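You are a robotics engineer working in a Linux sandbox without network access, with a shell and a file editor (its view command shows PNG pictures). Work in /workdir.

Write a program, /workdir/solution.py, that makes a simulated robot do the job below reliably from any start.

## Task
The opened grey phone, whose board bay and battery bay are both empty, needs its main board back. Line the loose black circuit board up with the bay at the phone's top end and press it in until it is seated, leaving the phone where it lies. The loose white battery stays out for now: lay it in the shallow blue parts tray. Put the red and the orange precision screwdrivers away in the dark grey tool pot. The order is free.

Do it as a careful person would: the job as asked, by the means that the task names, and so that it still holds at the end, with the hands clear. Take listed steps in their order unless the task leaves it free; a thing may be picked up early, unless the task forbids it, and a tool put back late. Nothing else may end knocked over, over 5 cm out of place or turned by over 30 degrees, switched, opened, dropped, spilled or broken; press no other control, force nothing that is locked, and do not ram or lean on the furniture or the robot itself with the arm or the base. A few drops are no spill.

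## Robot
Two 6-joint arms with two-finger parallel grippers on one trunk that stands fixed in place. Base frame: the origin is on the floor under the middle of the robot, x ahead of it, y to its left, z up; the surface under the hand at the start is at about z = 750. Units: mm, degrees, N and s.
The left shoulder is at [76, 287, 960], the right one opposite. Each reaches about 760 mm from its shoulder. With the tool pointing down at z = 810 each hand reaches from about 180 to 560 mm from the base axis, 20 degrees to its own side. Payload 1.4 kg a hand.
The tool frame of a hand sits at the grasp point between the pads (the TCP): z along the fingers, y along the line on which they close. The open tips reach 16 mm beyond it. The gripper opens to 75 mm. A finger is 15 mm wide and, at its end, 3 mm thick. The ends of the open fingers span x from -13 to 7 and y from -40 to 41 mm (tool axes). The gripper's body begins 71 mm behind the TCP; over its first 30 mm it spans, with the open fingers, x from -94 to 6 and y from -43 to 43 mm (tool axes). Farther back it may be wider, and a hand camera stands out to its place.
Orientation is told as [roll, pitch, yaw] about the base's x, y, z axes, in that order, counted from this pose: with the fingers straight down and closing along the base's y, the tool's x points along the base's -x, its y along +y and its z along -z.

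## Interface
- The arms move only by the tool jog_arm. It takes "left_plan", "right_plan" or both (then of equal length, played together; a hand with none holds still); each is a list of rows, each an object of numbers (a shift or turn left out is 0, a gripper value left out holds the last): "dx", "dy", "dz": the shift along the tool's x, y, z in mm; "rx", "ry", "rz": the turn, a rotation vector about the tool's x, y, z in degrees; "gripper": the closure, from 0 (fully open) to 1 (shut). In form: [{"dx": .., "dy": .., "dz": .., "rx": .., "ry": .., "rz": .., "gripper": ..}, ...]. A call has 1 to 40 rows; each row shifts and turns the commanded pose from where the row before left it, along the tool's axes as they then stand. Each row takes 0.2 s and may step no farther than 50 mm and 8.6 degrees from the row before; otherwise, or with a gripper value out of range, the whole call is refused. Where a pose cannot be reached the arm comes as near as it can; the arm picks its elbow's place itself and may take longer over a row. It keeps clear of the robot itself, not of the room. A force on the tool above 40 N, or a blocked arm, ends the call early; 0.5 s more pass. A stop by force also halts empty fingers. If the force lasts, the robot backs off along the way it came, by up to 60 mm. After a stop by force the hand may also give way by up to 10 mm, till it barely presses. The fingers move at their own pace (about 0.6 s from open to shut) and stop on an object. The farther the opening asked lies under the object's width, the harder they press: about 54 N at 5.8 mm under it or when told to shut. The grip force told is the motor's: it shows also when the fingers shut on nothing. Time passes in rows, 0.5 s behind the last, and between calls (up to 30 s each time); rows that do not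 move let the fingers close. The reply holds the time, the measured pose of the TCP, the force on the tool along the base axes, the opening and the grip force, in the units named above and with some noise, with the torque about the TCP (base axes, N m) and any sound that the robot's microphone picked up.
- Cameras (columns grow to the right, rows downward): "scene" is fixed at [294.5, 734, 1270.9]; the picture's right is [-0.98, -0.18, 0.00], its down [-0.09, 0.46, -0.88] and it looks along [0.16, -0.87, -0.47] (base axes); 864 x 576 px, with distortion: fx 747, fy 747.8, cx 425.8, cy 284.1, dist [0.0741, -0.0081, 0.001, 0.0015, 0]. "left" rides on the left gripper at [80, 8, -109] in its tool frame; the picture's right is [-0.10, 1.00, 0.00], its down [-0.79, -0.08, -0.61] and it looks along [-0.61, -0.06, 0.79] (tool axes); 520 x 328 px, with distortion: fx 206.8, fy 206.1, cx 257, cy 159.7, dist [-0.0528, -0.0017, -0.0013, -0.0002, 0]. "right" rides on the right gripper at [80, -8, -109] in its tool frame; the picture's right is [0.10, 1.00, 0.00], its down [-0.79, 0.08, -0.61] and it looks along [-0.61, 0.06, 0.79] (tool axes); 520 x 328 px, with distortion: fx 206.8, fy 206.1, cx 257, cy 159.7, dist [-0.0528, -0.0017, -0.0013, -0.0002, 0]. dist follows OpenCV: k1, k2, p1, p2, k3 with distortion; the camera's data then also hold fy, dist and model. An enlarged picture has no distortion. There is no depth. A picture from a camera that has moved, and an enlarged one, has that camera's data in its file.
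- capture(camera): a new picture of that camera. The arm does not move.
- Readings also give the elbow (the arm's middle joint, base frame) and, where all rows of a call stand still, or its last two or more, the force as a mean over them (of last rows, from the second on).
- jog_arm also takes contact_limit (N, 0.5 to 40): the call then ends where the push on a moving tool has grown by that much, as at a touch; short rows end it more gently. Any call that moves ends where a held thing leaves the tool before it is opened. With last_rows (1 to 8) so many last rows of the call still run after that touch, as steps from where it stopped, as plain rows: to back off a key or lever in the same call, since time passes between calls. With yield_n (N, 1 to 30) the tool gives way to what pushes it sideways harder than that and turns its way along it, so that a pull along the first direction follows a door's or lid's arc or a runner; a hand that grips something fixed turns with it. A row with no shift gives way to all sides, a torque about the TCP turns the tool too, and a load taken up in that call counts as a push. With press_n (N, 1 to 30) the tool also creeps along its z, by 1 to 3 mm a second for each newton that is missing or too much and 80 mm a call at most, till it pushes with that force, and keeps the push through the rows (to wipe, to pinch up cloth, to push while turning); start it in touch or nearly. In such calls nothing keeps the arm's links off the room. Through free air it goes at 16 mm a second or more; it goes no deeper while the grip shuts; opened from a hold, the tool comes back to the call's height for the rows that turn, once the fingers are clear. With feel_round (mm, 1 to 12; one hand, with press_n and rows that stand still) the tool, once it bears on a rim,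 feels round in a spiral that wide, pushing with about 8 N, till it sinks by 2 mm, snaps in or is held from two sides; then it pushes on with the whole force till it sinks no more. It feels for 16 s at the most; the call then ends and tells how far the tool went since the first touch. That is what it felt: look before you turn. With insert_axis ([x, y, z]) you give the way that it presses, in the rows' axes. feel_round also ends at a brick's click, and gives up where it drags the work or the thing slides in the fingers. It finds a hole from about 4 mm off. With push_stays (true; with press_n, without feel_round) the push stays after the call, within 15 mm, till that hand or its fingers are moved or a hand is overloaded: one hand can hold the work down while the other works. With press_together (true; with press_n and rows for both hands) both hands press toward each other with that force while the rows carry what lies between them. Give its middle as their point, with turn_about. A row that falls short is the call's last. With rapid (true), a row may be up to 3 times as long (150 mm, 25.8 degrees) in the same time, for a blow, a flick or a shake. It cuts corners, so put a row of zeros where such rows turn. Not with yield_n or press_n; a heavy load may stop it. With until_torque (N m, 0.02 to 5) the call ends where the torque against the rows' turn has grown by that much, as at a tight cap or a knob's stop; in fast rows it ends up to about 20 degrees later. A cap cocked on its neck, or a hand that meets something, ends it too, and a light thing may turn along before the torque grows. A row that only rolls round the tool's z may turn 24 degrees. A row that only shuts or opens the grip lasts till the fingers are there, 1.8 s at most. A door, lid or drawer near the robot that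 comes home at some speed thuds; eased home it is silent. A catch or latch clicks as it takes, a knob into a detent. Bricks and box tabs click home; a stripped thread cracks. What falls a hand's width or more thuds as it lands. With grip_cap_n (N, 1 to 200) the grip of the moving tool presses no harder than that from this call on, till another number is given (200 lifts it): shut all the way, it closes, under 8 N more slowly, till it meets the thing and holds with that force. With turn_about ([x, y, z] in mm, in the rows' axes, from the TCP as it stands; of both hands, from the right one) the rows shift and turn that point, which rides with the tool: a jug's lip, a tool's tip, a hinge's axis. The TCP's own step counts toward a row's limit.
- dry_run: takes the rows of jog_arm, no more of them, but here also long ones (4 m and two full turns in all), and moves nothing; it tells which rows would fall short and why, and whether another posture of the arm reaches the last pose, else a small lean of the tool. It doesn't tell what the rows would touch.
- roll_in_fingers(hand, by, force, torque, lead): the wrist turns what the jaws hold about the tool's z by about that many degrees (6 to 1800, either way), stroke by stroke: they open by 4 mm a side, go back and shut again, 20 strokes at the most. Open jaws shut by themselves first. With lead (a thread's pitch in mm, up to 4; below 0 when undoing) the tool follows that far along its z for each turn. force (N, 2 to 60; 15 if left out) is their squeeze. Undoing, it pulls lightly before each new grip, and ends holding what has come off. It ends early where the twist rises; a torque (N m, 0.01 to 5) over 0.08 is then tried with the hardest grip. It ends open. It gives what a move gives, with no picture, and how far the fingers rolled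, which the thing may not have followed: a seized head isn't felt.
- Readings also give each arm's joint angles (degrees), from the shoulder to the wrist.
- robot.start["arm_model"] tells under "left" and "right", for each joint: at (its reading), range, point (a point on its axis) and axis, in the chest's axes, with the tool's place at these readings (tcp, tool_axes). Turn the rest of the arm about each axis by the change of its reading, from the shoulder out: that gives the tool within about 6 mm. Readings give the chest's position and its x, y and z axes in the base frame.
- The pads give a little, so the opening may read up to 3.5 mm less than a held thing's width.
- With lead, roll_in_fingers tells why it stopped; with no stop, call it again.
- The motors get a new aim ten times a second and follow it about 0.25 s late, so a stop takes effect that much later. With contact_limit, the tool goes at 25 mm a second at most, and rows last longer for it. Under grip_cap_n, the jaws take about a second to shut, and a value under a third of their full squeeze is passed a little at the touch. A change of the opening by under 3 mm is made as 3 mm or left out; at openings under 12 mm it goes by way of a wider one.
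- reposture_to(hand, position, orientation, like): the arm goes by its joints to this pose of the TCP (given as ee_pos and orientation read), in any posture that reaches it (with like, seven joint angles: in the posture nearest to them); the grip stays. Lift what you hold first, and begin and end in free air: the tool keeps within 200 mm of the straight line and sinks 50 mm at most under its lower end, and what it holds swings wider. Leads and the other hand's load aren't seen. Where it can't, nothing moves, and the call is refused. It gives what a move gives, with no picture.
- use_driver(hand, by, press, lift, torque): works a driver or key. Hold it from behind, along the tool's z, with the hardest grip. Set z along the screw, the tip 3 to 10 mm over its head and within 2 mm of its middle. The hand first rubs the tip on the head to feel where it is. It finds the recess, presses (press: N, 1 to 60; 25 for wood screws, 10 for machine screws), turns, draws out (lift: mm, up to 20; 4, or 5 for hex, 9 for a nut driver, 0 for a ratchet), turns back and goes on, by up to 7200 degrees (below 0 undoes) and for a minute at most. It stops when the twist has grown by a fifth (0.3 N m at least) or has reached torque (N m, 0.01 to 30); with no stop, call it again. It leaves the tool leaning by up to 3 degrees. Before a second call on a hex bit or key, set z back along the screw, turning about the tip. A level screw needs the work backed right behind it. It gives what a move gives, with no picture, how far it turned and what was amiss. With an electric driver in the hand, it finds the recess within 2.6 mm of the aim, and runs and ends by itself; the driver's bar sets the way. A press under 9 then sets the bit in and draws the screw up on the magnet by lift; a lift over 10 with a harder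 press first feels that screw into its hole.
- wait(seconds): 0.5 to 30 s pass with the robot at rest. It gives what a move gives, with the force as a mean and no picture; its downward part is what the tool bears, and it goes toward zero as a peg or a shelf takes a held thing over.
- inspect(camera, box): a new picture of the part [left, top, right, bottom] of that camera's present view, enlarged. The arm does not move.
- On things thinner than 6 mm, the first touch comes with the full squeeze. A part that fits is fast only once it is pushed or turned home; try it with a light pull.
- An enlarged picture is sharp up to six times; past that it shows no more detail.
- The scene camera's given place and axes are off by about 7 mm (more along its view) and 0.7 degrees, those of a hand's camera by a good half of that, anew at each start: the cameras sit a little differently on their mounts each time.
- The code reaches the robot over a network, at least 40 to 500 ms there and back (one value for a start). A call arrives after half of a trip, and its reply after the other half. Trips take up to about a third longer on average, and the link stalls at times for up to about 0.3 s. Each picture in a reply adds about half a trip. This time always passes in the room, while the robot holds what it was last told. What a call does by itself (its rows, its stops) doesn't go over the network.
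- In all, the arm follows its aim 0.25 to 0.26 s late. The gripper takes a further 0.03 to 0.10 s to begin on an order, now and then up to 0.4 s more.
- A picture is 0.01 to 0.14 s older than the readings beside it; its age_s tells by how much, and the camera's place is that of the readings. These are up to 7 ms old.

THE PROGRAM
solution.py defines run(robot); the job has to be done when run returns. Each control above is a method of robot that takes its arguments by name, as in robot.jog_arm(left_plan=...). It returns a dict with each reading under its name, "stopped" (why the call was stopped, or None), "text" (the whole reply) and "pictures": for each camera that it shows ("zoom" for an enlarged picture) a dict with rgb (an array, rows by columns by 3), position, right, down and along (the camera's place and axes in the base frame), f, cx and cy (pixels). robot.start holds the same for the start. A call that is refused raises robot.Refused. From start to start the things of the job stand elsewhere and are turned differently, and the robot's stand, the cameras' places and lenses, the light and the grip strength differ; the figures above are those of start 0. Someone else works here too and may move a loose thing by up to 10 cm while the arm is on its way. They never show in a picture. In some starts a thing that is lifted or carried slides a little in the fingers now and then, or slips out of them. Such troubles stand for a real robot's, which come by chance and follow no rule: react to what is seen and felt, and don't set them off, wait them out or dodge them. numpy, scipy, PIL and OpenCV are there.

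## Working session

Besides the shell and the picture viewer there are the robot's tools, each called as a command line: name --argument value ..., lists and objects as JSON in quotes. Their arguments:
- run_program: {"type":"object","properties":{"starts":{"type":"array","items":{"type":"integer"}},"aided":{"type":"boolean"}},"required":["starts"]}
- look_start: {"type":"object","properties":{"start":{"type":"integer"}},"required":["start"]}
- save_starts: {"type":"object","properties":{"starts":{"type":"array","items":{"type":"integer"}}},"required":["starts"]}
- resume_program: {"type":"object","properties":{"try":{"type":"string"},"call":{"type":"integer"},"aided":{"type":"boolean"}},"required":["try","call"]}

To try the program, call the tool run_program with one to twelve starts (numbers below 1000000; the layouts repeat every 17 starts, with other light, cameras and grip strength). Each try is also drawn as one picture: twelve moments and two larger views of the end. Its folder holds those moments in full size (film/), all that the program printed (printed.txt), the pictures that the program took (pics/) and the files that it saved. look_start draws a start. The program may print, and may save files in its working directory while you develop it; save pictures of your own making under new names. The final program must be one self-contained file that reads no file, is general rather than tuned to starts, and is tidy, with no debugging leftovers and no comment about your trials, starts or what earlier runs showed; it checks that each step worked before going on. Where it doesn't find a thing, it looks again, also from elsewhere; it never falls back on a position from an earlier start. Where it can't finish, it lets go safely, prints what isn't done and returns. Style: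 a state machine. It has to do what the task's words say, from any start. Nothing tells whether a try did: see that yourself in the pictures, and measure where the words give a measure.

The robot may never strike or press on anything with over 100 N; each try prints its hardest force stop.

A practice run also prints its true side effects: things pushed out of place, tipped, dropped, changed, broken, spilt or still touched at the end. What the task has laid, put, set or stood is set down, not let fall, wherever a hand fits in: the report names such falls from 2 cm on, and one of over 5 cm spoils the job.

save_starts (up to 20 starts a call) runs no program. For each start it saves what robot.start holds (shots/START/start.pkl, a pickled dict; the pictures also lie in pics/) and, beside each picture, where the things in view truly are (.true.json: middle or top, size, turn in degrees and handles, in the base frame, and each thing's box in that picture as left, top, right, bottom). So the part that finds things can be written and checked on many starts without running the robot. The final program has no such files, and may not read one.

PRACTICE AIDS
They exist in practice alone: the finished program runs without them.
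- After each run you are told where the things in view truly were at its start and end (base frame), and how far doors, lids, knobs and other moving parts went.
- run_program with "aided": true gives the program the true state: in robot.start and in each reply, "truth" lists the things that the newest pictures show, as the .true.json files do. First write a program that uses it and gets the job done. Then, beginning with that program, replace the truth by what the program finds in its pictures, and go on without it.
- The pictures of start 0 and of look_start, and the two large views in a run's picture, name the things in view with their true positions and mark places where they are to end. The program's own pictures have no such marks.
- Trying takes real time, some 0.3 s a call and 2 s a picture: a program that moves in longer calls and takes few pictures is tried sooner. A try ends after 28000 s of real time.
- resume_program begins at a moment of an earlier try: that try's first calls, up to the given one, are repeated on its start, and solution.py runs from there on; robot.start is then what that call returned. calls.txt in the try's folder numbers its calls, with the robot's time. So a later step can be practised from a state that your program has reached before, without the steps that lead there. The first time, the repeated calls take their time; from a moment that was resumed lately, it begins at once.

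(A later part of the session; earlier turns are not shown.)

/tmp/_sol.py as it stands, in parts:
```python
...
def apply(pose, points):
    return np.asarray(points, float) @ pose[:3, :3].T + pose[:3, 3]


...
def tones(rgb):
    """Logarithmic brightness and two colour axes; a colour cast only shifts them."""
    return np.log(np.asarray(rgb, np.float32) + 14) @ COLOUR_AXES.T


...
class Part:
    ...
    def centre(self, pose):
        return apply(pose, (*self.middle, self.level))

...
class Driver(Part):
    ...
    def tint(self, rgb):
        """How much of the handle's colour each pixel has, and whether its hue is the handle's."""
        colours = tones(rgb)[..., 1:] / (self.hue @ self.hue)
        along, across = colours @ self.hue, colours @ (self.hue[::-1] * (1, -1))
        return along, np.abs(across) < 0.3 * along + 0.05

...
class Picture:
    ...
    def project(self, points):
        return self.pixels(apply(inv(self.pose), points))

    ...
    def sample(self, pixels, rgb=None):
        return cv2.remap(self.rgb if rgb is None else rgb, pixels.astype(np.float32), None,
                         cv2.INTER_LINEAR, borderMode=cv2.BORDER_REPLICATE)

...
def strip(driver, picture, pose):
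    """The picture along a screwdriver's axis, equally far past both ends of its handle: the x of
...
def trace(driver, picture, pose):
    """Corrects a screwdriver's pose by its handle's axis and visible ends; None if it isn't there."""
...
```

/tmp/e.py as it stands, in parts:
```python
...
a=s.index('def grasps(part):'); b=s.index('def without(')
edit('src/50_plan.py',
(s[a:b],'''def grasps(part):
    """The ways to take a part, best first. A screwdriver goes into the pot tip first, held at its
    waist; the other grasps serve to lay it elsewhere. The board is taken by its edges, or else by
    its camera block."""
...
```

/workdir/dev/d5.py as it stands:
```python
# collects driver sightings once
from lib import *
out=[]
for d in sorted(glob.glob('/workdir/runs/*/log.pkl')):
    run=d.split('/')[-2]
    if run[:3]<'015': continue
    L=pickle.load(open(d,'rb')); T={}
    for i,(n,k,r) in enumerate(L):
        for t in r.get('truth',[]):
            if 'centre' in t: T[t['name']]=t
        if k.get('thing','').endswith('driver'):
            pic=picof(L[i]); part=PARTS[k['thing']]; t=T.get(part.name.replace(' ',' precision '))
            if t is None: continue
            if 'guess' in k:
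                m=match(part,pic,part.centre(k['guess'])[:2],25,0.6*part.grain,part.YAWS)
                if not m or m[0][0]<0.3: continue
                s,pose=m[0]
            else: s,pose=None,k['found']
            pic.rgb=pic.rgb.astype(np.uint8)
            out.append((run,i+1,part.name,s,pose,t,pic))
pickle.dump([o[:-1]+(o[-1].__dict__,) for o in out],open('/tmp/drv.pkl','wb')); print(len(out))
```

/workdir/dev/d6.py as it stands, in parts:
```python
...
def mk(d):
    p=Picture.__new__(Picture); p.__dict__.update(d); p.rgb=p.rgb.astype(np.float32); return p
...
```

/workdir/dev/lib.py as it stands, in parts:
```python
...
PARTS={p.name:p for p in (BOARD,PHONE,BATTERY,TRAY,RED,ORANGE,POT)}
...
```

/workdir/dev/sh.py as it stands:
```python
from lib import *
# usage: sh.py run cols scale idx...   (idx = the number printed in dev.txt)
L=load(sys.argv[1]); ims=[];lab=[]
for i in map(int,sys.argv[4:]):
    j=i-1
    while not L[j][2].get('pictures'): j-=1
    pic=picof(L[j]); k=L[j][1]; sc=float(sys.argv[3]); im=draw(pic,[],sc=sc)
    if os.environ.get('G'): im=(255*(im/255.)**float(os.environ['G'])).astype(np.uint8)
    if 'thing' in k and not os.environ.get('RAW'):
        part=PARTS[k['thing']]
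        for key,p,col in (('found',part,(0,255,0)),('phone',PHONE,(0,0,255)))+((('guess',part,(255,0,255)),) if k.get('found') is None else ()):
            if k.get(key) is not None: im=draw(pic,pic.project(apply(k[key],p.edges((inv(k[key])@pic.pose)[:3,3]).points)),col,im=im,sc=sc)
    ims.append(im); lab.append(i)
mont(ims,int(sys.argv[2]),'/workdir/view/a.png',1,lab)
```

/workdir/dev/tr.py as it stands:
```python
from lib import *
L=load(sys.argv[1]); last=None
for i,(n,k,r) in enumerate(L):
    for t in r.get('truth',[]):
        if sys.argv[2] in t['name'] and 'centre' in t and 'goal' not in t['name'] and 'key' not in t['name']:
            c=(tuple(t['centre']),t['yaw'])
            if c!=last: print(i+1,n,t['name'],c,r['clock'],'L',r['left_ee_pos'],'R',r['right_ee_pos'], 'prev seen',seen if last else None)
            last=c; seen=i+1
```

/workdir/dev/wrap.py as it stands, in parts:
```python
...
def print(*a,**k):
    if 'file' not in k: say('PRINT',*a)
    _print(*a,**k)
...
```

run_program --starts '[47,63,64,65]' --aided true

```text
start 47: the program ran to its end; ended at 955 s after 669 calls; force stops 0; side effects: none; picture: runs/025_start47/film.png
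truly, at the start (base frame, mm): red precision screwdriver middle [399.0, 206.0, 754.0], turned -90.0 degrees; grey tool pot middle [596.0, 254.0, 790.0], turned -73.0 degrees; orange precision screwdriver middle [514.0, -70.0, 755.0], turned -8.0 degrees; white phone battery middle [530.0, -149.0, 752.0], turned 0.0 degrees; blue parts tray top [407.0, -206.0, 752.0], turned -44.0 degrees; opened grey phone middle [332.0, -30.0, 753.0], turned -90.0 degrees; loudspeaker module middle [268.0, -50.0, 754.0], turned -90.0 degrees; blue parts tray middle [407.0, -206.0, 758.0], turned -40.0 degrees; black main board middle [519.0, 110.0, 752.0], turned -90.0 degrees; blue bottle cap middle [638.0, 379.0, 1061.0], turned -50.0 degrees; large water bottle middle [638.0, 379.0, 907.0], turned -50.0 degrees
truly, at the end (base frame, mm): grey tool pot middle [600.0, 255.0, 790.0], turned -74.0 degrees; orange precision screwdriver middle [606.0, 293.0, 754.0], turned -82.0 degrees; white phone battery middle [407.0, -204.0, 756.0], turned 50.0 degrees; blue parts tray top [409.0, -203.0, 752.0], turned -44.0 degrees; opened grey phone middle [332.0, -30.0, 753.0], turned -90.0 degrees; blue parts tray middle [409.0, -203.0, 758.0], turned -40.0 degrees
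truly, parts that move: clear swing hood turns from 0 (shut) to 72 (open) degrees: -0 at the start, -0 to -0 on the way, -0 at the end; watch bracelet end turns from 0 (shut) to 100 (open) degrees: -0 at the start, -0 to -0 on the way, -0 at the end; black phone power key slides from 0 (shut) to 1 (open) mm: -0 at the start, -0 to -0 on the way, -0 at the end
stand_in_pot: injected
recover: the red screwdriver is not where it was
check_pot: the red screwdriver is not seen in the pot
stand_in_pot: injected
recover: the orange screwdriver is not where it was
check_pot: the orange screwdriver is not seen in the pot
lay_in_tray: injected
check_pot: the red screwdriver is not seen in the pot
check_pot: the orange screwdriver is not seen in the pot
check_pot: the orange screwdriver is not seen in the pot
the orange screwdriver is not in the pot

start 63: the program ran to its end; ended at 498 s after 396 calls; force stops 0; side effects: none; picture: runs/025_start63/film.png
truly, at the start (base frame, mm): red precision screwdriver middle [349.0, 156.0, 754.0], turned -90.0 degrees; grey tool pot middle [585.0, 201.0, 790.0], turned 32.0 degrees; orange precision screwdriver middle [464.0, -121.0, 755.0], turned -8.0 degrees; white phone battery middle [480.0, -199.0, 752.0], turned 0.0 degrees; blue parts tray top [310.0, -340.0, 752.0], turned -74.0 degrees; opened grey phone middle [282.0, -80.0, 753.0], turned -90.0 degrees; loudspeaker module middle [218.0, -100.0, 754.0], turned -90.0 degrees; blue parts tray middle [310.0, -340.0, 758.0], turned -71.0 degrees; blue bottle cap middle [588.0, 329.0, 1061.0], turned -50.0 degrees; large water bottle middle [588.0, 329.0, 907.0], turned -50.0 degrees; black main board middle [469.0, 60.0, 752.0], turned -90.0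 degrees; used tissue wad middle [646.0, -151.0, 753.0]; short side strap middle [572.0, -409.0, 757.0]
truly, at the end (base frame, mm): red precision screwdriver middle [585.0, 279.0, 754.0], turned 116.0 degrees; grey tool pot middle [585.0, 201.0, 790.0], turned 32.0 degrees; orange precision screwdriver middle [620.0, 268.0, 754.0], turned -54.0 degrees; white phone battery middle [306.0, -346.0, 756.0], turned -162.0 degrees; blue parts tray top [308.0, -341.0, 752.0], turned -74.0 degrees; opened grey phone middle [282.0, -80.0, 753.0], turned -90.0 degrees; blue parts tray middle [308.0, -341.0, 758.0], turned -71.0 degrees; black head mount plate middle [574.0, -445.0, 758.0], turned -86.0 degrees; short side strap middle [572.0, -409.0, 757.0]; blue bottle cap middle [588.0, 329.0, 1061.0], turned -50.0 degrees; large water bottle middle [588.0, 329.0, 907.0], turned -50.0 degrees
truly, parts that move: clear swing hood turns from 0 (shut) to 72 (open) degrees: -0 at the start, -0 to -0 on the way, -0 at the end; watch bracelet end turns from 0 (shut) to 100 (open) degrees: -0 at the start, -0 to -0 on the way, -0 at the end; grey phone power key slides from 0 (shut) to 1 (open) mm: -0 at the start, -0 to -0 on the way, -0 at the end; blue phone power key slides from 0 (shut) to 1 (open) mm: -0 at the start, -0 to -0 on the way, -0 at the end
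stand_in_pot: injected
fetch: the red screwdriver can't be reached
fetch: the red screwdriver can't be reached
stand_in_pot: injected
fetch: the orange screwdriver can't be reached
fetch: the orange screwdriver can't be reached
lay_in_tray: injected
fetch: the red screwdriver can't be reached
fetch: the red screwdriver can't be reached
recover: the red screwdriver is not where it was
fetch: the red screwdriver can't be reached
recover: the red screwdriver is not where it was
fetch: the orange screwdriver can't be reached
fetch: the orange screwdriver can't be reached
fetch: the orange screwdriver can't be reached
fetch: the red screwdriver can't be reached
recover: the red screwdriver is not where it was
fetch: the orange screwdriver can't be reached
the red screwdriver is not in the pot; the orange screwdriver is not in the pot

start 64: the program ran to its end; ended at 834 s after 616 calls; force stops 0; side effects: none; picture: runs/025_start64/film.png
truly, at the start (base frame, mm): red precision screwdriver middle [399.0, 206.0, 754.0], turned -90.0 degrees; grey tool pot middle [596.0, 254.0, 790.0], turned -74.0 degrees; orange precision screwdriver middle [514.0, -71.0, 755.0], turned -8.0 degrees; white phone battery middle [530.0, -149.0, 752.0], turned 0.0 degrees; blue parts tray top [407.0, -206.0, 752.0], turned -44.0 degrees; opened grey phone middle [332.0, -30.0, 753.0], turned -90.0 degrees; loudspeaker module middle [268.0, -50.0, 754.0], turned -90.0 degrees; blue parts tray middle [407.0, -206.0, 758.0], turned -40.0 degrees; blue bottle cap middle [638.0, 379.0, 1061.0], turned -50.0 degrees; large water bottle middle [638.0, 379.0, 907.0], turned -50.0 degrees; black main board middle [519.0, 110.0, 752.0], turned -90.0 degrees
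truly, at the end (base frame, mm): red precision screwdriver middle [607.0, 243.0, 799.0], turned 158.0 degrees; grey tool pot middle [599.0, 253.0, 790.0], turned -73.0 degrees; orange precision screwdriver middle [592.0, 245.0, 799.0], turned 16.0 degrees; white phone battery middle [404.0, -208.0, 756.0], turned -131.0 degrees; blue parts tray top [405.0, -208.0, 752.0], turned -44.0 degrees; opened grey phone middle [332.0, -30.0, 753.0], turned -90.0 degrees; blue parts tray middle [405.0, -208.0, 758.0], turned -41.0 degrees
truly, parts that move: clear swing hood turns from 0 (shut) to 72 (open) degrees: -0 at the start, -0 to -0 on the way, -0 at the end; black phone power key slides from 0 (shut) to 1 (open) mm: -0 at the start, -0 to -0 on the way, -0 at the end
stand_in_pot: injected
recover: the red screwdriver is not where it was
fetch: the red screwdriver can't be reached
fetch: the red screwdriver can't be reached
recover: the red screwdriver is not where it was
stand_in_pot: injected
recover: the orange screwdriver is not where it was
fetch: the orange screwdriver can't be reached
recover: the orange screwdriver is not where it was
fetch: the orange screwdriver can't be reached
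recover: the orange screwdriver is not where it was
lay_in_tray: injected
fetch: the orange screwdriver can't be reached
recover: the orange screwdriver is not where it was
fetch: the orange screwdriver can't be reached
recover: the orange screwdriver is not where it was
fetch: the orange screwdriver can't be reached
recover: the orange screwdriver is not where it was
fetch: the orange screwdriver can't be reached
recover: the orange screwdriver is not where it was
the orange screwdriver is not in the pot

start 65: the program ran to its end; ended at 559 s after 394 calls; force stops 0; side effects: none; picture: runs/025_start65/film.png
truly, at the start (base frame, mm): red precision screwdriver middle [349.0, 206.0, 754.0], turned -90.0 degrees; grey tool pot middle [567.0, 181.0, 790.0], turned -178.0 degrees; orange precision screwdriver middle [464.0, -71.0, 755.0], turned -8.0 degrees; white phone battery middle [480.0, -149.0, 752.0], turned 0.0 degrees; blue parts tray top [332.0, -296.0, 752.0], turned -85.0 degrees; opened grey phone middle [282.0, -30.0, 753.0], turned -90.0 degrees; loudspeaker module middle [218.0, -50.0, 754.0], turned -90.0 degrees; blue bottle cap middle [588.0, 379.0, 1061.0], turned -50.0 degrees; blue parts tray middle [332.0, -296.0, 758.0], turned -81.0 degrees; large water bottle middle [588.0, 379.0, 907.0], turned -50.0 degrees; black main board middle [469.0, 110.0, 752.0], turned -90.0 degrees
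truly, at the end (base frame, mm): red precision screwdriver middle [571.0, 188.0, 796.0], turned -162.0 degrees; grey tool pot middle [569.0, 181.0, 790.0], turned -179.0 degrees; orange precision screwdriver middle [571.0, 178.0, 796.0], turned 103.0 degrees; white phone battery middle [328.0, -298.0, 756.0], turned -172.0 degrees; blue parts tray top [331.0, -296.0, 752.0], turned -85.0 degrees; opened grey phone middle [282.0, -30.0, 753.0], turned -90.0 degrees; blue parts tray middle [331.0, -296.0, 758.0], turned -82.0 degrees; blue bottle cap middle [588.0, 379.0, 1061.0], turned -50.0 degrees; large water bottle middle [588.0, 379.0, 907.0], turned -50.0 degrees
truly, parts that move: clear swing hood turns from 0 (shut) to 72 (open) degrees: -0 at the start, -0 to -0 on the way, -0 at the end; watch bracelet end turns from 0 (shut) to 100 (open) degrees: -0 at the start, -0 to -0 on the way, -0 at the end
stand_in_pot: injected
stand_in_pot: injected
approach: there is no clear way
approach: the orange screwdriver is not where it was
lay_in_tray: injected
all is done
```

```bash
cd /workdir/dev; python3 s.py 025 | cut -c1-220 | grep -v '^ *$' | grep -v "can't be reached" | head -90; python3 tr.py 025_start47 "red prec" | tail -4;  python3 tr.py 025_start64 "orange prec" | tail -4; python3 tr.py 025_start64 "red prec" | tail -3
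```

```text
025_start47 | B@31: a t lu cb p snap24 cb | R@79: a t (h-) ln a t pot 
   122 PRINT INJECT ('beside', array([-56.7, -10.6,   0. ])) red screwdriver
    <123    !! ['heard: thud'] [3.9, -0.7, -2.3]> 
   123 PRINT stand_in_pot: injected
    RECOVER n n n n 
   136 PRINT recover: the red screwdriver is not where it was
    n n n n n n n n n n n n n n n n n n n n n cp (194   shows False) n n (201   shows False) 
   202 PRINT check_pot: the red screwdriver is not seen in the pot
    RECOVER | O@203: a a t (h-) ln a t pot 
   257 PRINT INJECT ('beside', array([-66.2,  19.8,   0. ])) orange screwdriver
    <258    !! ['heard: thud, thud'] [2.7, -0.6, -0.3]> 
   258 PRINT stand_in_pot: injected
    RECOVER n n n n 
   271 PRINT recover: the orange screwdriver is not where it was
    n n n n n n n n n n n n n n n n n n n n n cp (330   shows False) n n n (338   shows False) n n n 
   342 PRINT check_pot: the orange screwdriver is not seen in the pot
    RECOVER | T@343: a t tray 
   361 PRINT INJECT way battery
   362 PRINT lay_in_tray: injected
    RECOVER a t tray ct | R@399: n n n n n n n n n n n n n n n n n n n cp (456   shows False) n n (463   shows False) 
   464 PRINT check_pot: the red screwdriver is not seen in the pot
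    RECOVER n n n n n n n n n n n n n n n n n n n n cp | O@523: n n n n n n n n n n n n n n n n n n n n n n cp (582   shows False) n n n (590   shows False) n n n 
   594 PRINT check_pot: the orange screwdriver is not seen in the pot
    RECOVER n n n n n n n n n n n n n n n n n n n n n n cp (655   shows False) n n n (663   shows False) n n n 
   667 PRINT check_pot: the orange screwdriver is not seen in the pot
    RECOVER FINISH 
   670 PRINT the orange screwdriver is not in the pot
025_start63 | B@24: a t lu cb p snap13 cb | R@61: a t ln a t pot 
   106 PRINT INJECT ('beside', array([-51.7,  20.2,   0. ])) red screwdriver
    <107    !! ['heard: thud, thud, thud'] [-0.3, -0.3, -1.5]> 
   107 PRINT stand_in_pot: injected
    RECOVER a FETCH 
    RECOVER a FETCH 
    RECOVER | O@128: a t t ln a t pot 
   183 PRINT INJECT ('beside', array([-51.9,  23.4,   0. ])) orange screwdriver
    <184    !! ['heard: thud, thud'] [3.9, -1.3, -0.7]> 
   184 PRINT stand_in_pot: injected
    RECOVER n a FETCH 
    RECOVER a FETCH 
    RECOVER | T@207: a n a t tray 
   231 PRINT INJECT way battery
   232 PRINT lay_in_tray: injected
    RECOVER a t tray ct | R@272: a FETCH 
    RECOVER a FETCH 
    RECOVER n n n n 
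   290 PRINT recover: the red screwdriver is not where it was
    n n n n n n n n n n n a FETCH 
    RECOVER n n n n 
   331 PRINT recover: the red screwdriver is not where it was
    | O@331: a FETCH 
    RECOVER a FETCH 
    RECOVER a FETCH 
    RECOVER | R@349: n n n n n n n n n n n a FETCH 
    RECOVER n n n n 
   390 PRINT recover: the red screwdriver is not where it was
    | O@390: a FETCH 
    RECOVER FINISH 
   397 PRINT the red screwdriver is not in the pot; the orange screwdriver is not in the pot
025_start64 | B@38: a t n a t lu cb p snap25 cb | R@91: a t t ln a t pot 
   142 PRINT INJECT ('beside', array([-62.9, -10.1,   0. ])) red screwdriver
    <143    !! ['heard: thud, thud'] [3.4, 0.0, -1.2]> 
   143 PRINT stand_in_pot: injected
    RECOVER n n n n 
   156 PRINT recover: the red screwdriver is not where it was
    n n n n n n a FETCH 
    RECOVER a FETCH 
    RECOVER n n n n 
   199 PRINT recover: the red screwdriver is not where it was
    | O@199: a a t (h-) ln a a t pot 
   255 PRINT INJECT ('beside', array([-79. ,  -1.8,   0. ])) orange screwdriver
    <256    !! ['heard: thud'] [3.4, -0.3, -0.2]> 
   256 PRINT stand_in_pot: injected
    RECOVER n n n n 
   269 PRINT recover: the orange screwdriver is not where it was
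    n n n n n n n n n a FETCH 
    RECOVER n n n n 
   309 PRINT recover: the orange screwdriver is not where it was
    n n n n n n n n n a FETCH 
    RECOVER n n n n 
   348 PRINT recover: the orange screwdriver is not where it was
    | T@348: a t tray 
   364 PRINT INJECT way battery
   365 PRINT lay_in_tray: injected
    RECOVER a t tray ct | R@403: n n n n n n n n n n n n n n n n n n n cp | O@460: n n n n n n n n n a FETCH 
    RECOVER n n n n 
   499 PRINT recover: the orange screwdriver is not where it was
    n n n n n n n n n a FETCH 
    RECOVER n n n n 
   538 PRINT recover: the orange screwdriver is not where it was
    n n n n n n n n n a FETCH 
118 jog_arm red precision screwdriver ((515.0, 264.0, 890.0), 88.0) 160.2 L [533.7, 282.7, 909.2] R [210.4, -519.0, 1011.1] prev seen 117
121 jog_arm red precision screwdriver ((541.0, 247.0, 908.0), 31.0) 165.8 L [548.4, 246.0, 926.2] R [210.4, -519.0, 1011.1] prev seen 120
123 jog_arm red precision screwdriver ((589.0, 274.0, 803.0), -98.0) 167.9 L [548.6, 245.8, 928.1] R [210.4, -519.0, 1011.2] prev seen 122
124 jog_arm red precision screwdriver ((593.0, 246.0, 800.0), -106.0) 169.4 L [548.8, 245.6, 930.0] R [210.4, -519.0, 1011.2] prev seen 123
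249 jog_arm orange precision screwdriver ((364.0, 96.0, 781.0), 0.0) 303.6 L [366.6, 73.7, 795.5] R [213.8, -523.9, 1013.5] prev seen 248
251 jog_arm orange precision screwdriver ((526.0, 197.0, 882.0), 27.0) 306.8 L [550.3, 193.1, 901.4] R [213.8, -523.9, 1013.6] prev seen 250
254 jog_arm orange precision screwdriver ((519.0, 254.0, 910.0), 30.0) 311.5 L [526.6, 255.1, 929.2] R [213.8, -523.9, 1013.6] prev seen 253
256 jog_arm orange precision screwdriver ((592.0, 245.0, 799.0), 16.0) 313.0 L [526.8, 254.9, 929.5] R [213.7, -523.8, 1013.5] prev seen 255
143 jog_arm red precision screwdriver ((607.0, 274.0, 805.0), -177.0) 172.9 L [543.2, 247.4, 929.5] R [215.0, -524.9, 1014.7] prev seen 142
144 jog_arm red precision screwdriver ((606.0, 274.0, 805.0), -177.0) 174.2 L [543.3, 247.2, 930.0] R [215.0, -524.9, 1014.7] prev seen 143
256 jog_arm red precision screwdriver ((607.0, 243.0, 799.0), 158.0) 313.0 L [526.8, 254.9, 929.5] R [213.7, -523.8, 1013.5] prev seen 255
```

```bash
cd /workdir/dev; grep -n -B14 -A22 "no clear way" ../runs/025_start65/dev.txt | cut -d- -f2- | cut -c1-190;  awk '$1>=38 && $1<=52' ../runs/025_start64/dev.txt | cut -c1-200; awk '$1>=207 && $1<=218' ../runs/025_start63/dev.txt | cut -c1-200
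```

```text
235   sight l tool pot OK m 0.36 sup 0.70 sh 1.00 X0 [563.1 185.4 750.0 | 0.0 0.0 -1.8]err [-5.9  4.4] true [569, 181, 790] y-179 t0
237   scenepot True m 0.51 sup 0.86 sh 1.00 err [-5.9 -2. ] true [569, 181, 790] y-179 t0
237 PRINT INJECT ('beside', array([-46.3,  23.8,   0. ])) orange screwdriver
238    !! ['heard: thud, thud, thud'] [-0.3, -0.8, 1.0]
238 PRINT stand_in_pot: injected
238 RECOVER orange screwdriver
240   release [526.5 207.0 939.2 | 0.5 -65.8 -13.4] 0.0
245   scenepot True m 0.41 sup 0.66 sh 1.00 err [-5.9 -2. ] true [569, 181, 790] y-179 t0
247   sight l orange screwdriver NO m 0.28 None [524.6 207.6 754.5]
248    wide orange screwdriver 0.56(578,21) 0.53(456,249) 0.28(524,159)
249   sight l orange screwdriver OK m 0.73 None [554.7 -15.3 750.0 | 0.0 0.0 55.4]err [ 149.6 -222.3] true [434, 249, 754] y93 t88
249 LOCATE orange screwdriver
249 APPROACH orange screwdriver
249   plan ('right', Grasp(cost=3.4, along=23.0, yaw=0, lean=30, roll=0, width=7, opening=26.0, across=0.0, up=0.0), '[370.7 46.3 750.0 | 0.0 0.0 55.4]')
164:249 PRINT approach: there is no clear way
249 RECOVER orange screwdriver
253   scenepot False m 0.34 sup 0.30 sh 1.00 
255   sight l orange screwdriver OK m 0.66 None [555.0 -22.0 750.0 | 0.0 0.0 56.0]err [ 149.5 -228.7] true [434, 249, 754] y93 t88
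255 LOCATE orange screwdriver
255 APPROACH orange screwdriver
255   plan ('right', Grasp(cost=3.4, along=23.0, yaw=0, lean=30, roll=0, width=7, opening=26.0, across=0.0, up=0.0), '[371.1 46.0 750.0 | 0.0 0.0 56.0]')
258   scenepot False m 0.23 sup 0.22 sh 1.00 
260   sight r orange screwdriver NO m 0.70 None [583.5  20.3 754.5]
261    wide orange screwdriver 0.78(653,106) 0.75(575,-9) 0.54(605,32)
262   sight r orange screwdriver NO m 0.67 None [653.5 106.3 754.5]
263   sight r orange screwdriver NO m 0.67 None [575.5  -9.7 754.5]
264   sight r orange screwdriver NO m 0.59 None [605.5  32.3 754.5]
264 PRINT approach: the orange screwdriver is not where it was
264 RECOVER orange screwdriver
267 LOCATE battery
267 APPROACH battery
267   plan ('right', Grasp(cost=0.0, along=0, yaw=90, lean=0, roll=0, width=61.5, opening=75.0, across=0.0, up=0.0), 'None')
269   scenepot True m 0.45 sup 0.72 sh 1.00 err [-5.9 -2. ] true [569, 181, 790] y-179 t0
271   sight r battery OK m 0.78 sup 0.94 sh 1.00 X1 [476.4 -157.6 750.0 | 0.0 0.0 0.0]err [-3.6 -8.6] true [480, -149, 752] y0 t0
271 TAKE battery
273   sight r battery OK m 0.72 sup 0.88 sh 1.00 X0 [476.6 -157.1 750.0 | 0.0 0.0 -0.3]err [-3.4 -8.1] true [480, -149, 752] y0 t0
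279   touch [1.3 0.3 2. ] [-1.8, -0.3, 5.4]
 38   bottle [655.6 374.9 750.0 | 0.0 0.0 0.0] err [17.6 -4.1] true [638, 379, 1061] y-50 t0
 38 LOCATE main board
 38 APPROACH main board
 38   plan ('left', Grasp(cost=0.7, along=0, yaw=0, lean=7, roll=0, width=64.5, opening=75.0, across=0.0, up=0.0), 'None')
 40   scenepot False m 0.50 sup 0.23 sh 1.00 
 42   sight l main board OK m 0.81 sup 0.91 sh 1.00 X0 [535.6 107.8 750.0 | 0.0 0.0 0.0]err [16.6 -2.2] true [519, 110, 752] y-90 t0
 42 TAKE main board
 44   sight l main board NO m 0.67 sup 0.28 sh 1.00 X0 [535.6 107.8 751.5]
 45    wide main board 0.79(543,103) 0.38(589,-38) 0.37(537,63)
 46   sight l main board OK m 0.71 sup 0.81 sh 1.00 X6 [542.4 104.9 750.0 | 0.0 0.0 0.0]err [23.4 -5.1] true [519, 110, 752] y-90 t0
 47 APPROACH main board
 47   plan ('left', Grasp(cost=1.4, along=0, yaw=0, lean=14, roll=0, width=64.5, opening=75.0, across=0.0, up=0.0), 'None')
 49   scenepot False m 0.44 sup 0.28 sh 1.00 
 51   sight l main board OK m 0.80 sup 0.87 sh 1.00 X2 [535.5 108.1 750.0 | 0.0 0.0 0.1]err [16.5 -1.9] true [519, 110, 752] y-90 t0
 51 TAKE main board
207   sight l orange screwdriver OK m 0.78 None [668.0 291.4 750.0 | -0.0 -0.0 -151.3]err [ 3.3 -1.1] true [620, 268, 754] y-54 t88
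207 LOCATE battery
207 APPROACH battery
207   plan ('right', Grasp(cost=0.0, along=0, yaw=90, lean=0, roll=0, width=61.5, opening=75.0, across=0.0, up=0.0), 'None')
211   scenepot False m 0.36 sup 0.23 sh 1.00 
213   sight r battery NO m 0.46 sup 0.14 sh 0.76 X6 [ 498.1 -195.3  754. ]
214    wide battery 0.55(428,-175) 0.39(530,-197) 0.36(525,-50)
215   sight r battery OK m 0.63 sup 0.66 sh 0.71 X5 [430.7 -161.3 750.0 | 0.0 0.0 2.6]err [ -8.3 -10.3] true [439, -151, 752] y0 t0
215 APPROACH battery
215   plan ('right', Grasp(cost=0.0, along=0, yaw=90, lean=0, roll=0, width=61.5, opening=75.0, across=0.0, up=0.0), 'None')
217   scenepot False m 0.48 sup 0.22 sh 1.00 
```

```bash
cd /workdir/dev; python3 sh.py 025_start65 3 1 248 249 255 260 262 263
```

```text
(no output)
```

View /workdir/view/a.png

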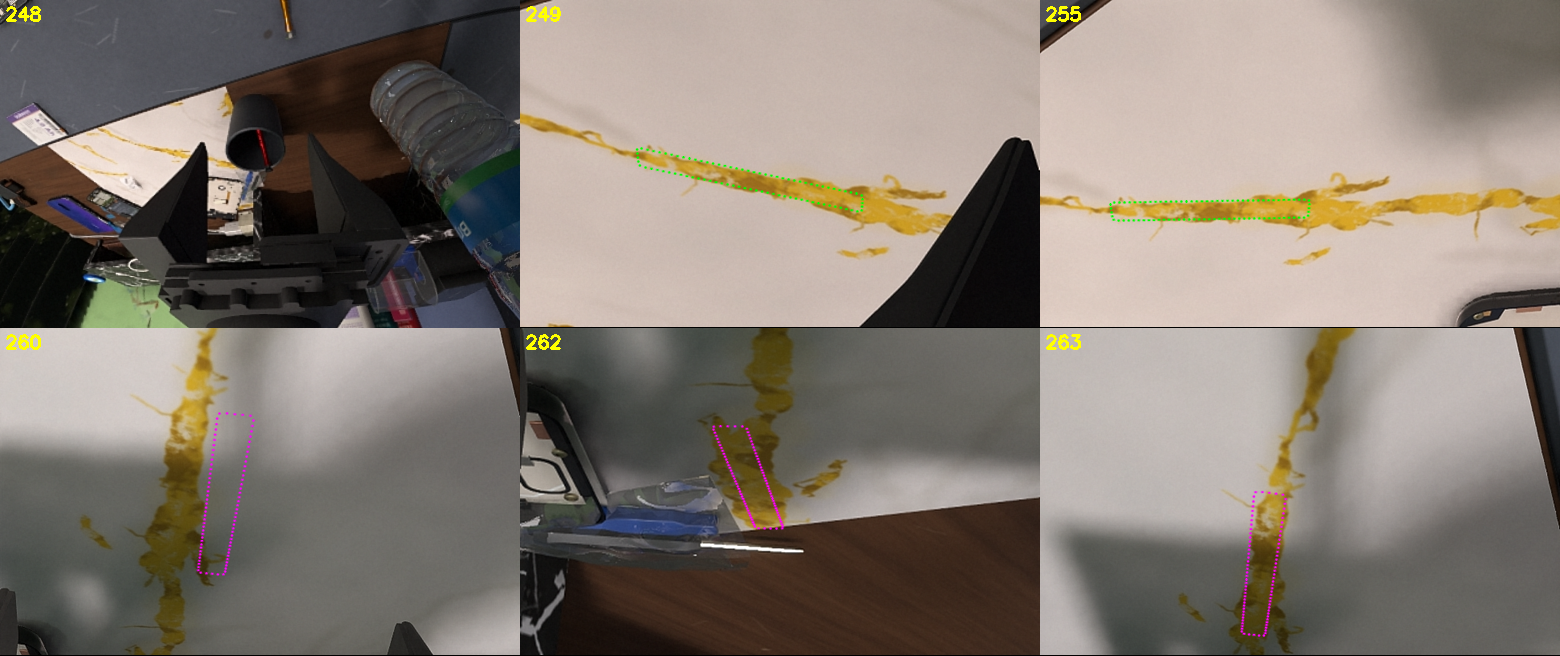

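```bash
cd /workdir/dev; sed -i "s/if run\[:3\]<'015': continue/if run[:3]<'018': continue/" d5.py; python3 d5.py; cat > d10.py <<'P'
from d6 import *
T=[];F=[]
for run,i,name,s,pose,t,d in D:
    if s is None or s<.45 or name[0]!='o': continue
    pic=mk(d); part=PARTS[name]; dist=norm(part.centre(pose)[:2]-t['centre'][:2])
    if t['centre'][2]>770: dist=999
    p=trace(part,pic,pose); q=pose if p is None else p
    x,y,h,sh=strip(part,pic,q)
    if h.sum()<100: continue
    px=pic.project(apply(q,np.stack(np.broadcast_arrays(x[:,None],y,part.level),-1)))
    rgb=pic.sample(px,cv2.GaussianBlur(pic.rgb,(0,0),.8)); tn=tones(rgb)
    hm=np.median(tn[h],0); g=np.median(tn[~h&sh],0); c=np.median(rgb[h],0)
    along,alike=part.tint(rgb); a=along*alike; ref=np.median(a[h])
    past=[np.mean((a[m][:,abs(y)<5]>0.5*ref).sum(1)>3) for m in ((x>-6)&(x<3),(x>73)&(x<82))]
    f=[s,hm[1]/hm[2],(c[1]-c[2])/(c[0]-c[2]),hm[0]-g[0],g[1],g[2],max(past),p is not None]
    (T if dist<60 else F).append((f,run,i))
A=np.array([f for f,*_ in T]);B=np.array([f for f,*_ in F])
print('s hue hsv rel g1 g2 past ok');print(len(A));print(np.percentile(A,[0,1,5,50,95,99,100],axis=0));print(len(B));print(np.percentile(B,[0,5,25,50,95,100],axis=0))
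for f,run,i in F:
    if f[-1]: print(run,i,np.array(f))
print('true yellowest'); 
for f,run,i in sorted(T,key=lambda t:-t[0][2])[:6]: print(run,i,np.array(f))
for f,run,i in sorted(T,key=lambda t:-t[0][6])[:6]: print(run,i,np.array(f))
P
python3 d10.py
```

```text
1098
s hue hsv rel g1 g2 past ok
299
[[ 0.48  0.2   0.36 -0.51 -0.16 -0.21  0.    0.  ]
 [ 0.5   0.22  0.38 -0.36 -0.14 -0.2   0.    0.  ]
 [ 0.73  0.24  0.51 -0.32 -0.13 -0.18  0.    1.  ]
 [ 0.88  0.29  0.59 -0.14 -0.06 -0.08  0.    1.  ]
 [ 0.93  0.38  0.65  0.04  0.05  0.07  0.    1.  ]
 [ 0.95  0.72  0.66  0.1   0.2   0.23  1.    1.  ]
 [ 0.96  0.76  0.69  0.33  0.28  0.36  1.    1.  ]]
118
[[ 0.46  0.11  0.4  -0.45 -0.04 -0.04  0.    0.  ]
 [ 0.51  0.15  0.72 -0.27 -0.    0.01  0.    0.  ]
 [ 0.56  0.16  0.74 -0.26  0.02  0.06  0.65  0.  ]
 [ 0.6   0.17  0.78 -0.23  0.05  0.13  0.94  0.  ]
 [ 0.69  0.22  0.8   0.38  0.17  0.39  1.    1.  ]
 [ 0.73  0.7   0.85  0.42  0.33  0.53  1.    1.  ]]
025_start64 299 [0.54 0.16 0.78 0.4  0.14 0.37 0.   1.  ]
025_start64 338 [0.58 0.16 0.78 0.39 0.13 0.36 0.   1.  ]
025_start64 489 [0.54 0.16 0.78 0.39 0.13 0.36 0.   1.  ]
025_start64 528 [0.56 0.16 0.78 0.37 0.13 0.34 0.12 1.  ]
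025_start64 567 [0.62 0.16 0.78 0.39 0.14 0.37 0.   1.  ]
025_start64 606 [0.56 0.16 0.78 0.38 0.13 0.36 0.06 1.  ]
025_start65 249 [ 0.73  0.21  0.72 -0.28  0.08  0.1   1.    1.  ]
025_start65 255 [ 0.66  0.22  0.71 -0.28  0.08  0.1   1.    1.  ]
true yellowest
022_start56 154 [ 0.88  0.2   0.69  0.   -0.16 -0.17  0.    1.  ]
020_start50 397 [ 0.92  0.22  0.67  0.02 -0.14 -0.17  0.    1.  ]
024_start50 244 [ 0.92  0.24  0.66  0.02 -0.14 -0.17  0.    1.  ]
023_start60 175 [ 0.9   0.24  0.66  0.03 -0.13 -0.13  0.    1.  ]
024_start55 336 [ 0.92  0.23  0.66  0.   -0.12 -0.08  0.    1.  ]
022_start56 151 [ 0.88  0.22  0.66  0.01 -0.15 -0.17  0.    1.  ]
020_start49 323 [ 0.88  0.26  0.61 -0.07 -0.11 -0.12  1.    1.  ]
025_start47 267 [ 0.48  0.75  0.36 -0.02  0.   -0.02  1.    0.  ]
025_start47 269 [ 0.5   0.75  0.37 -0.07 -0.   -0.03  1.    0.  ]
025_start47 541 [0.67 0.71 0.38 0.33 0.23 0.27 1.   0.  ]
025_start47 614 [0.67 0.72 0.38 0.33 0.22 0.26 1.   0.  ]
025_start47 659 [ 0.5   0.76  0.37 -0.07 -0.   -0.02  1.    0.  ]
```

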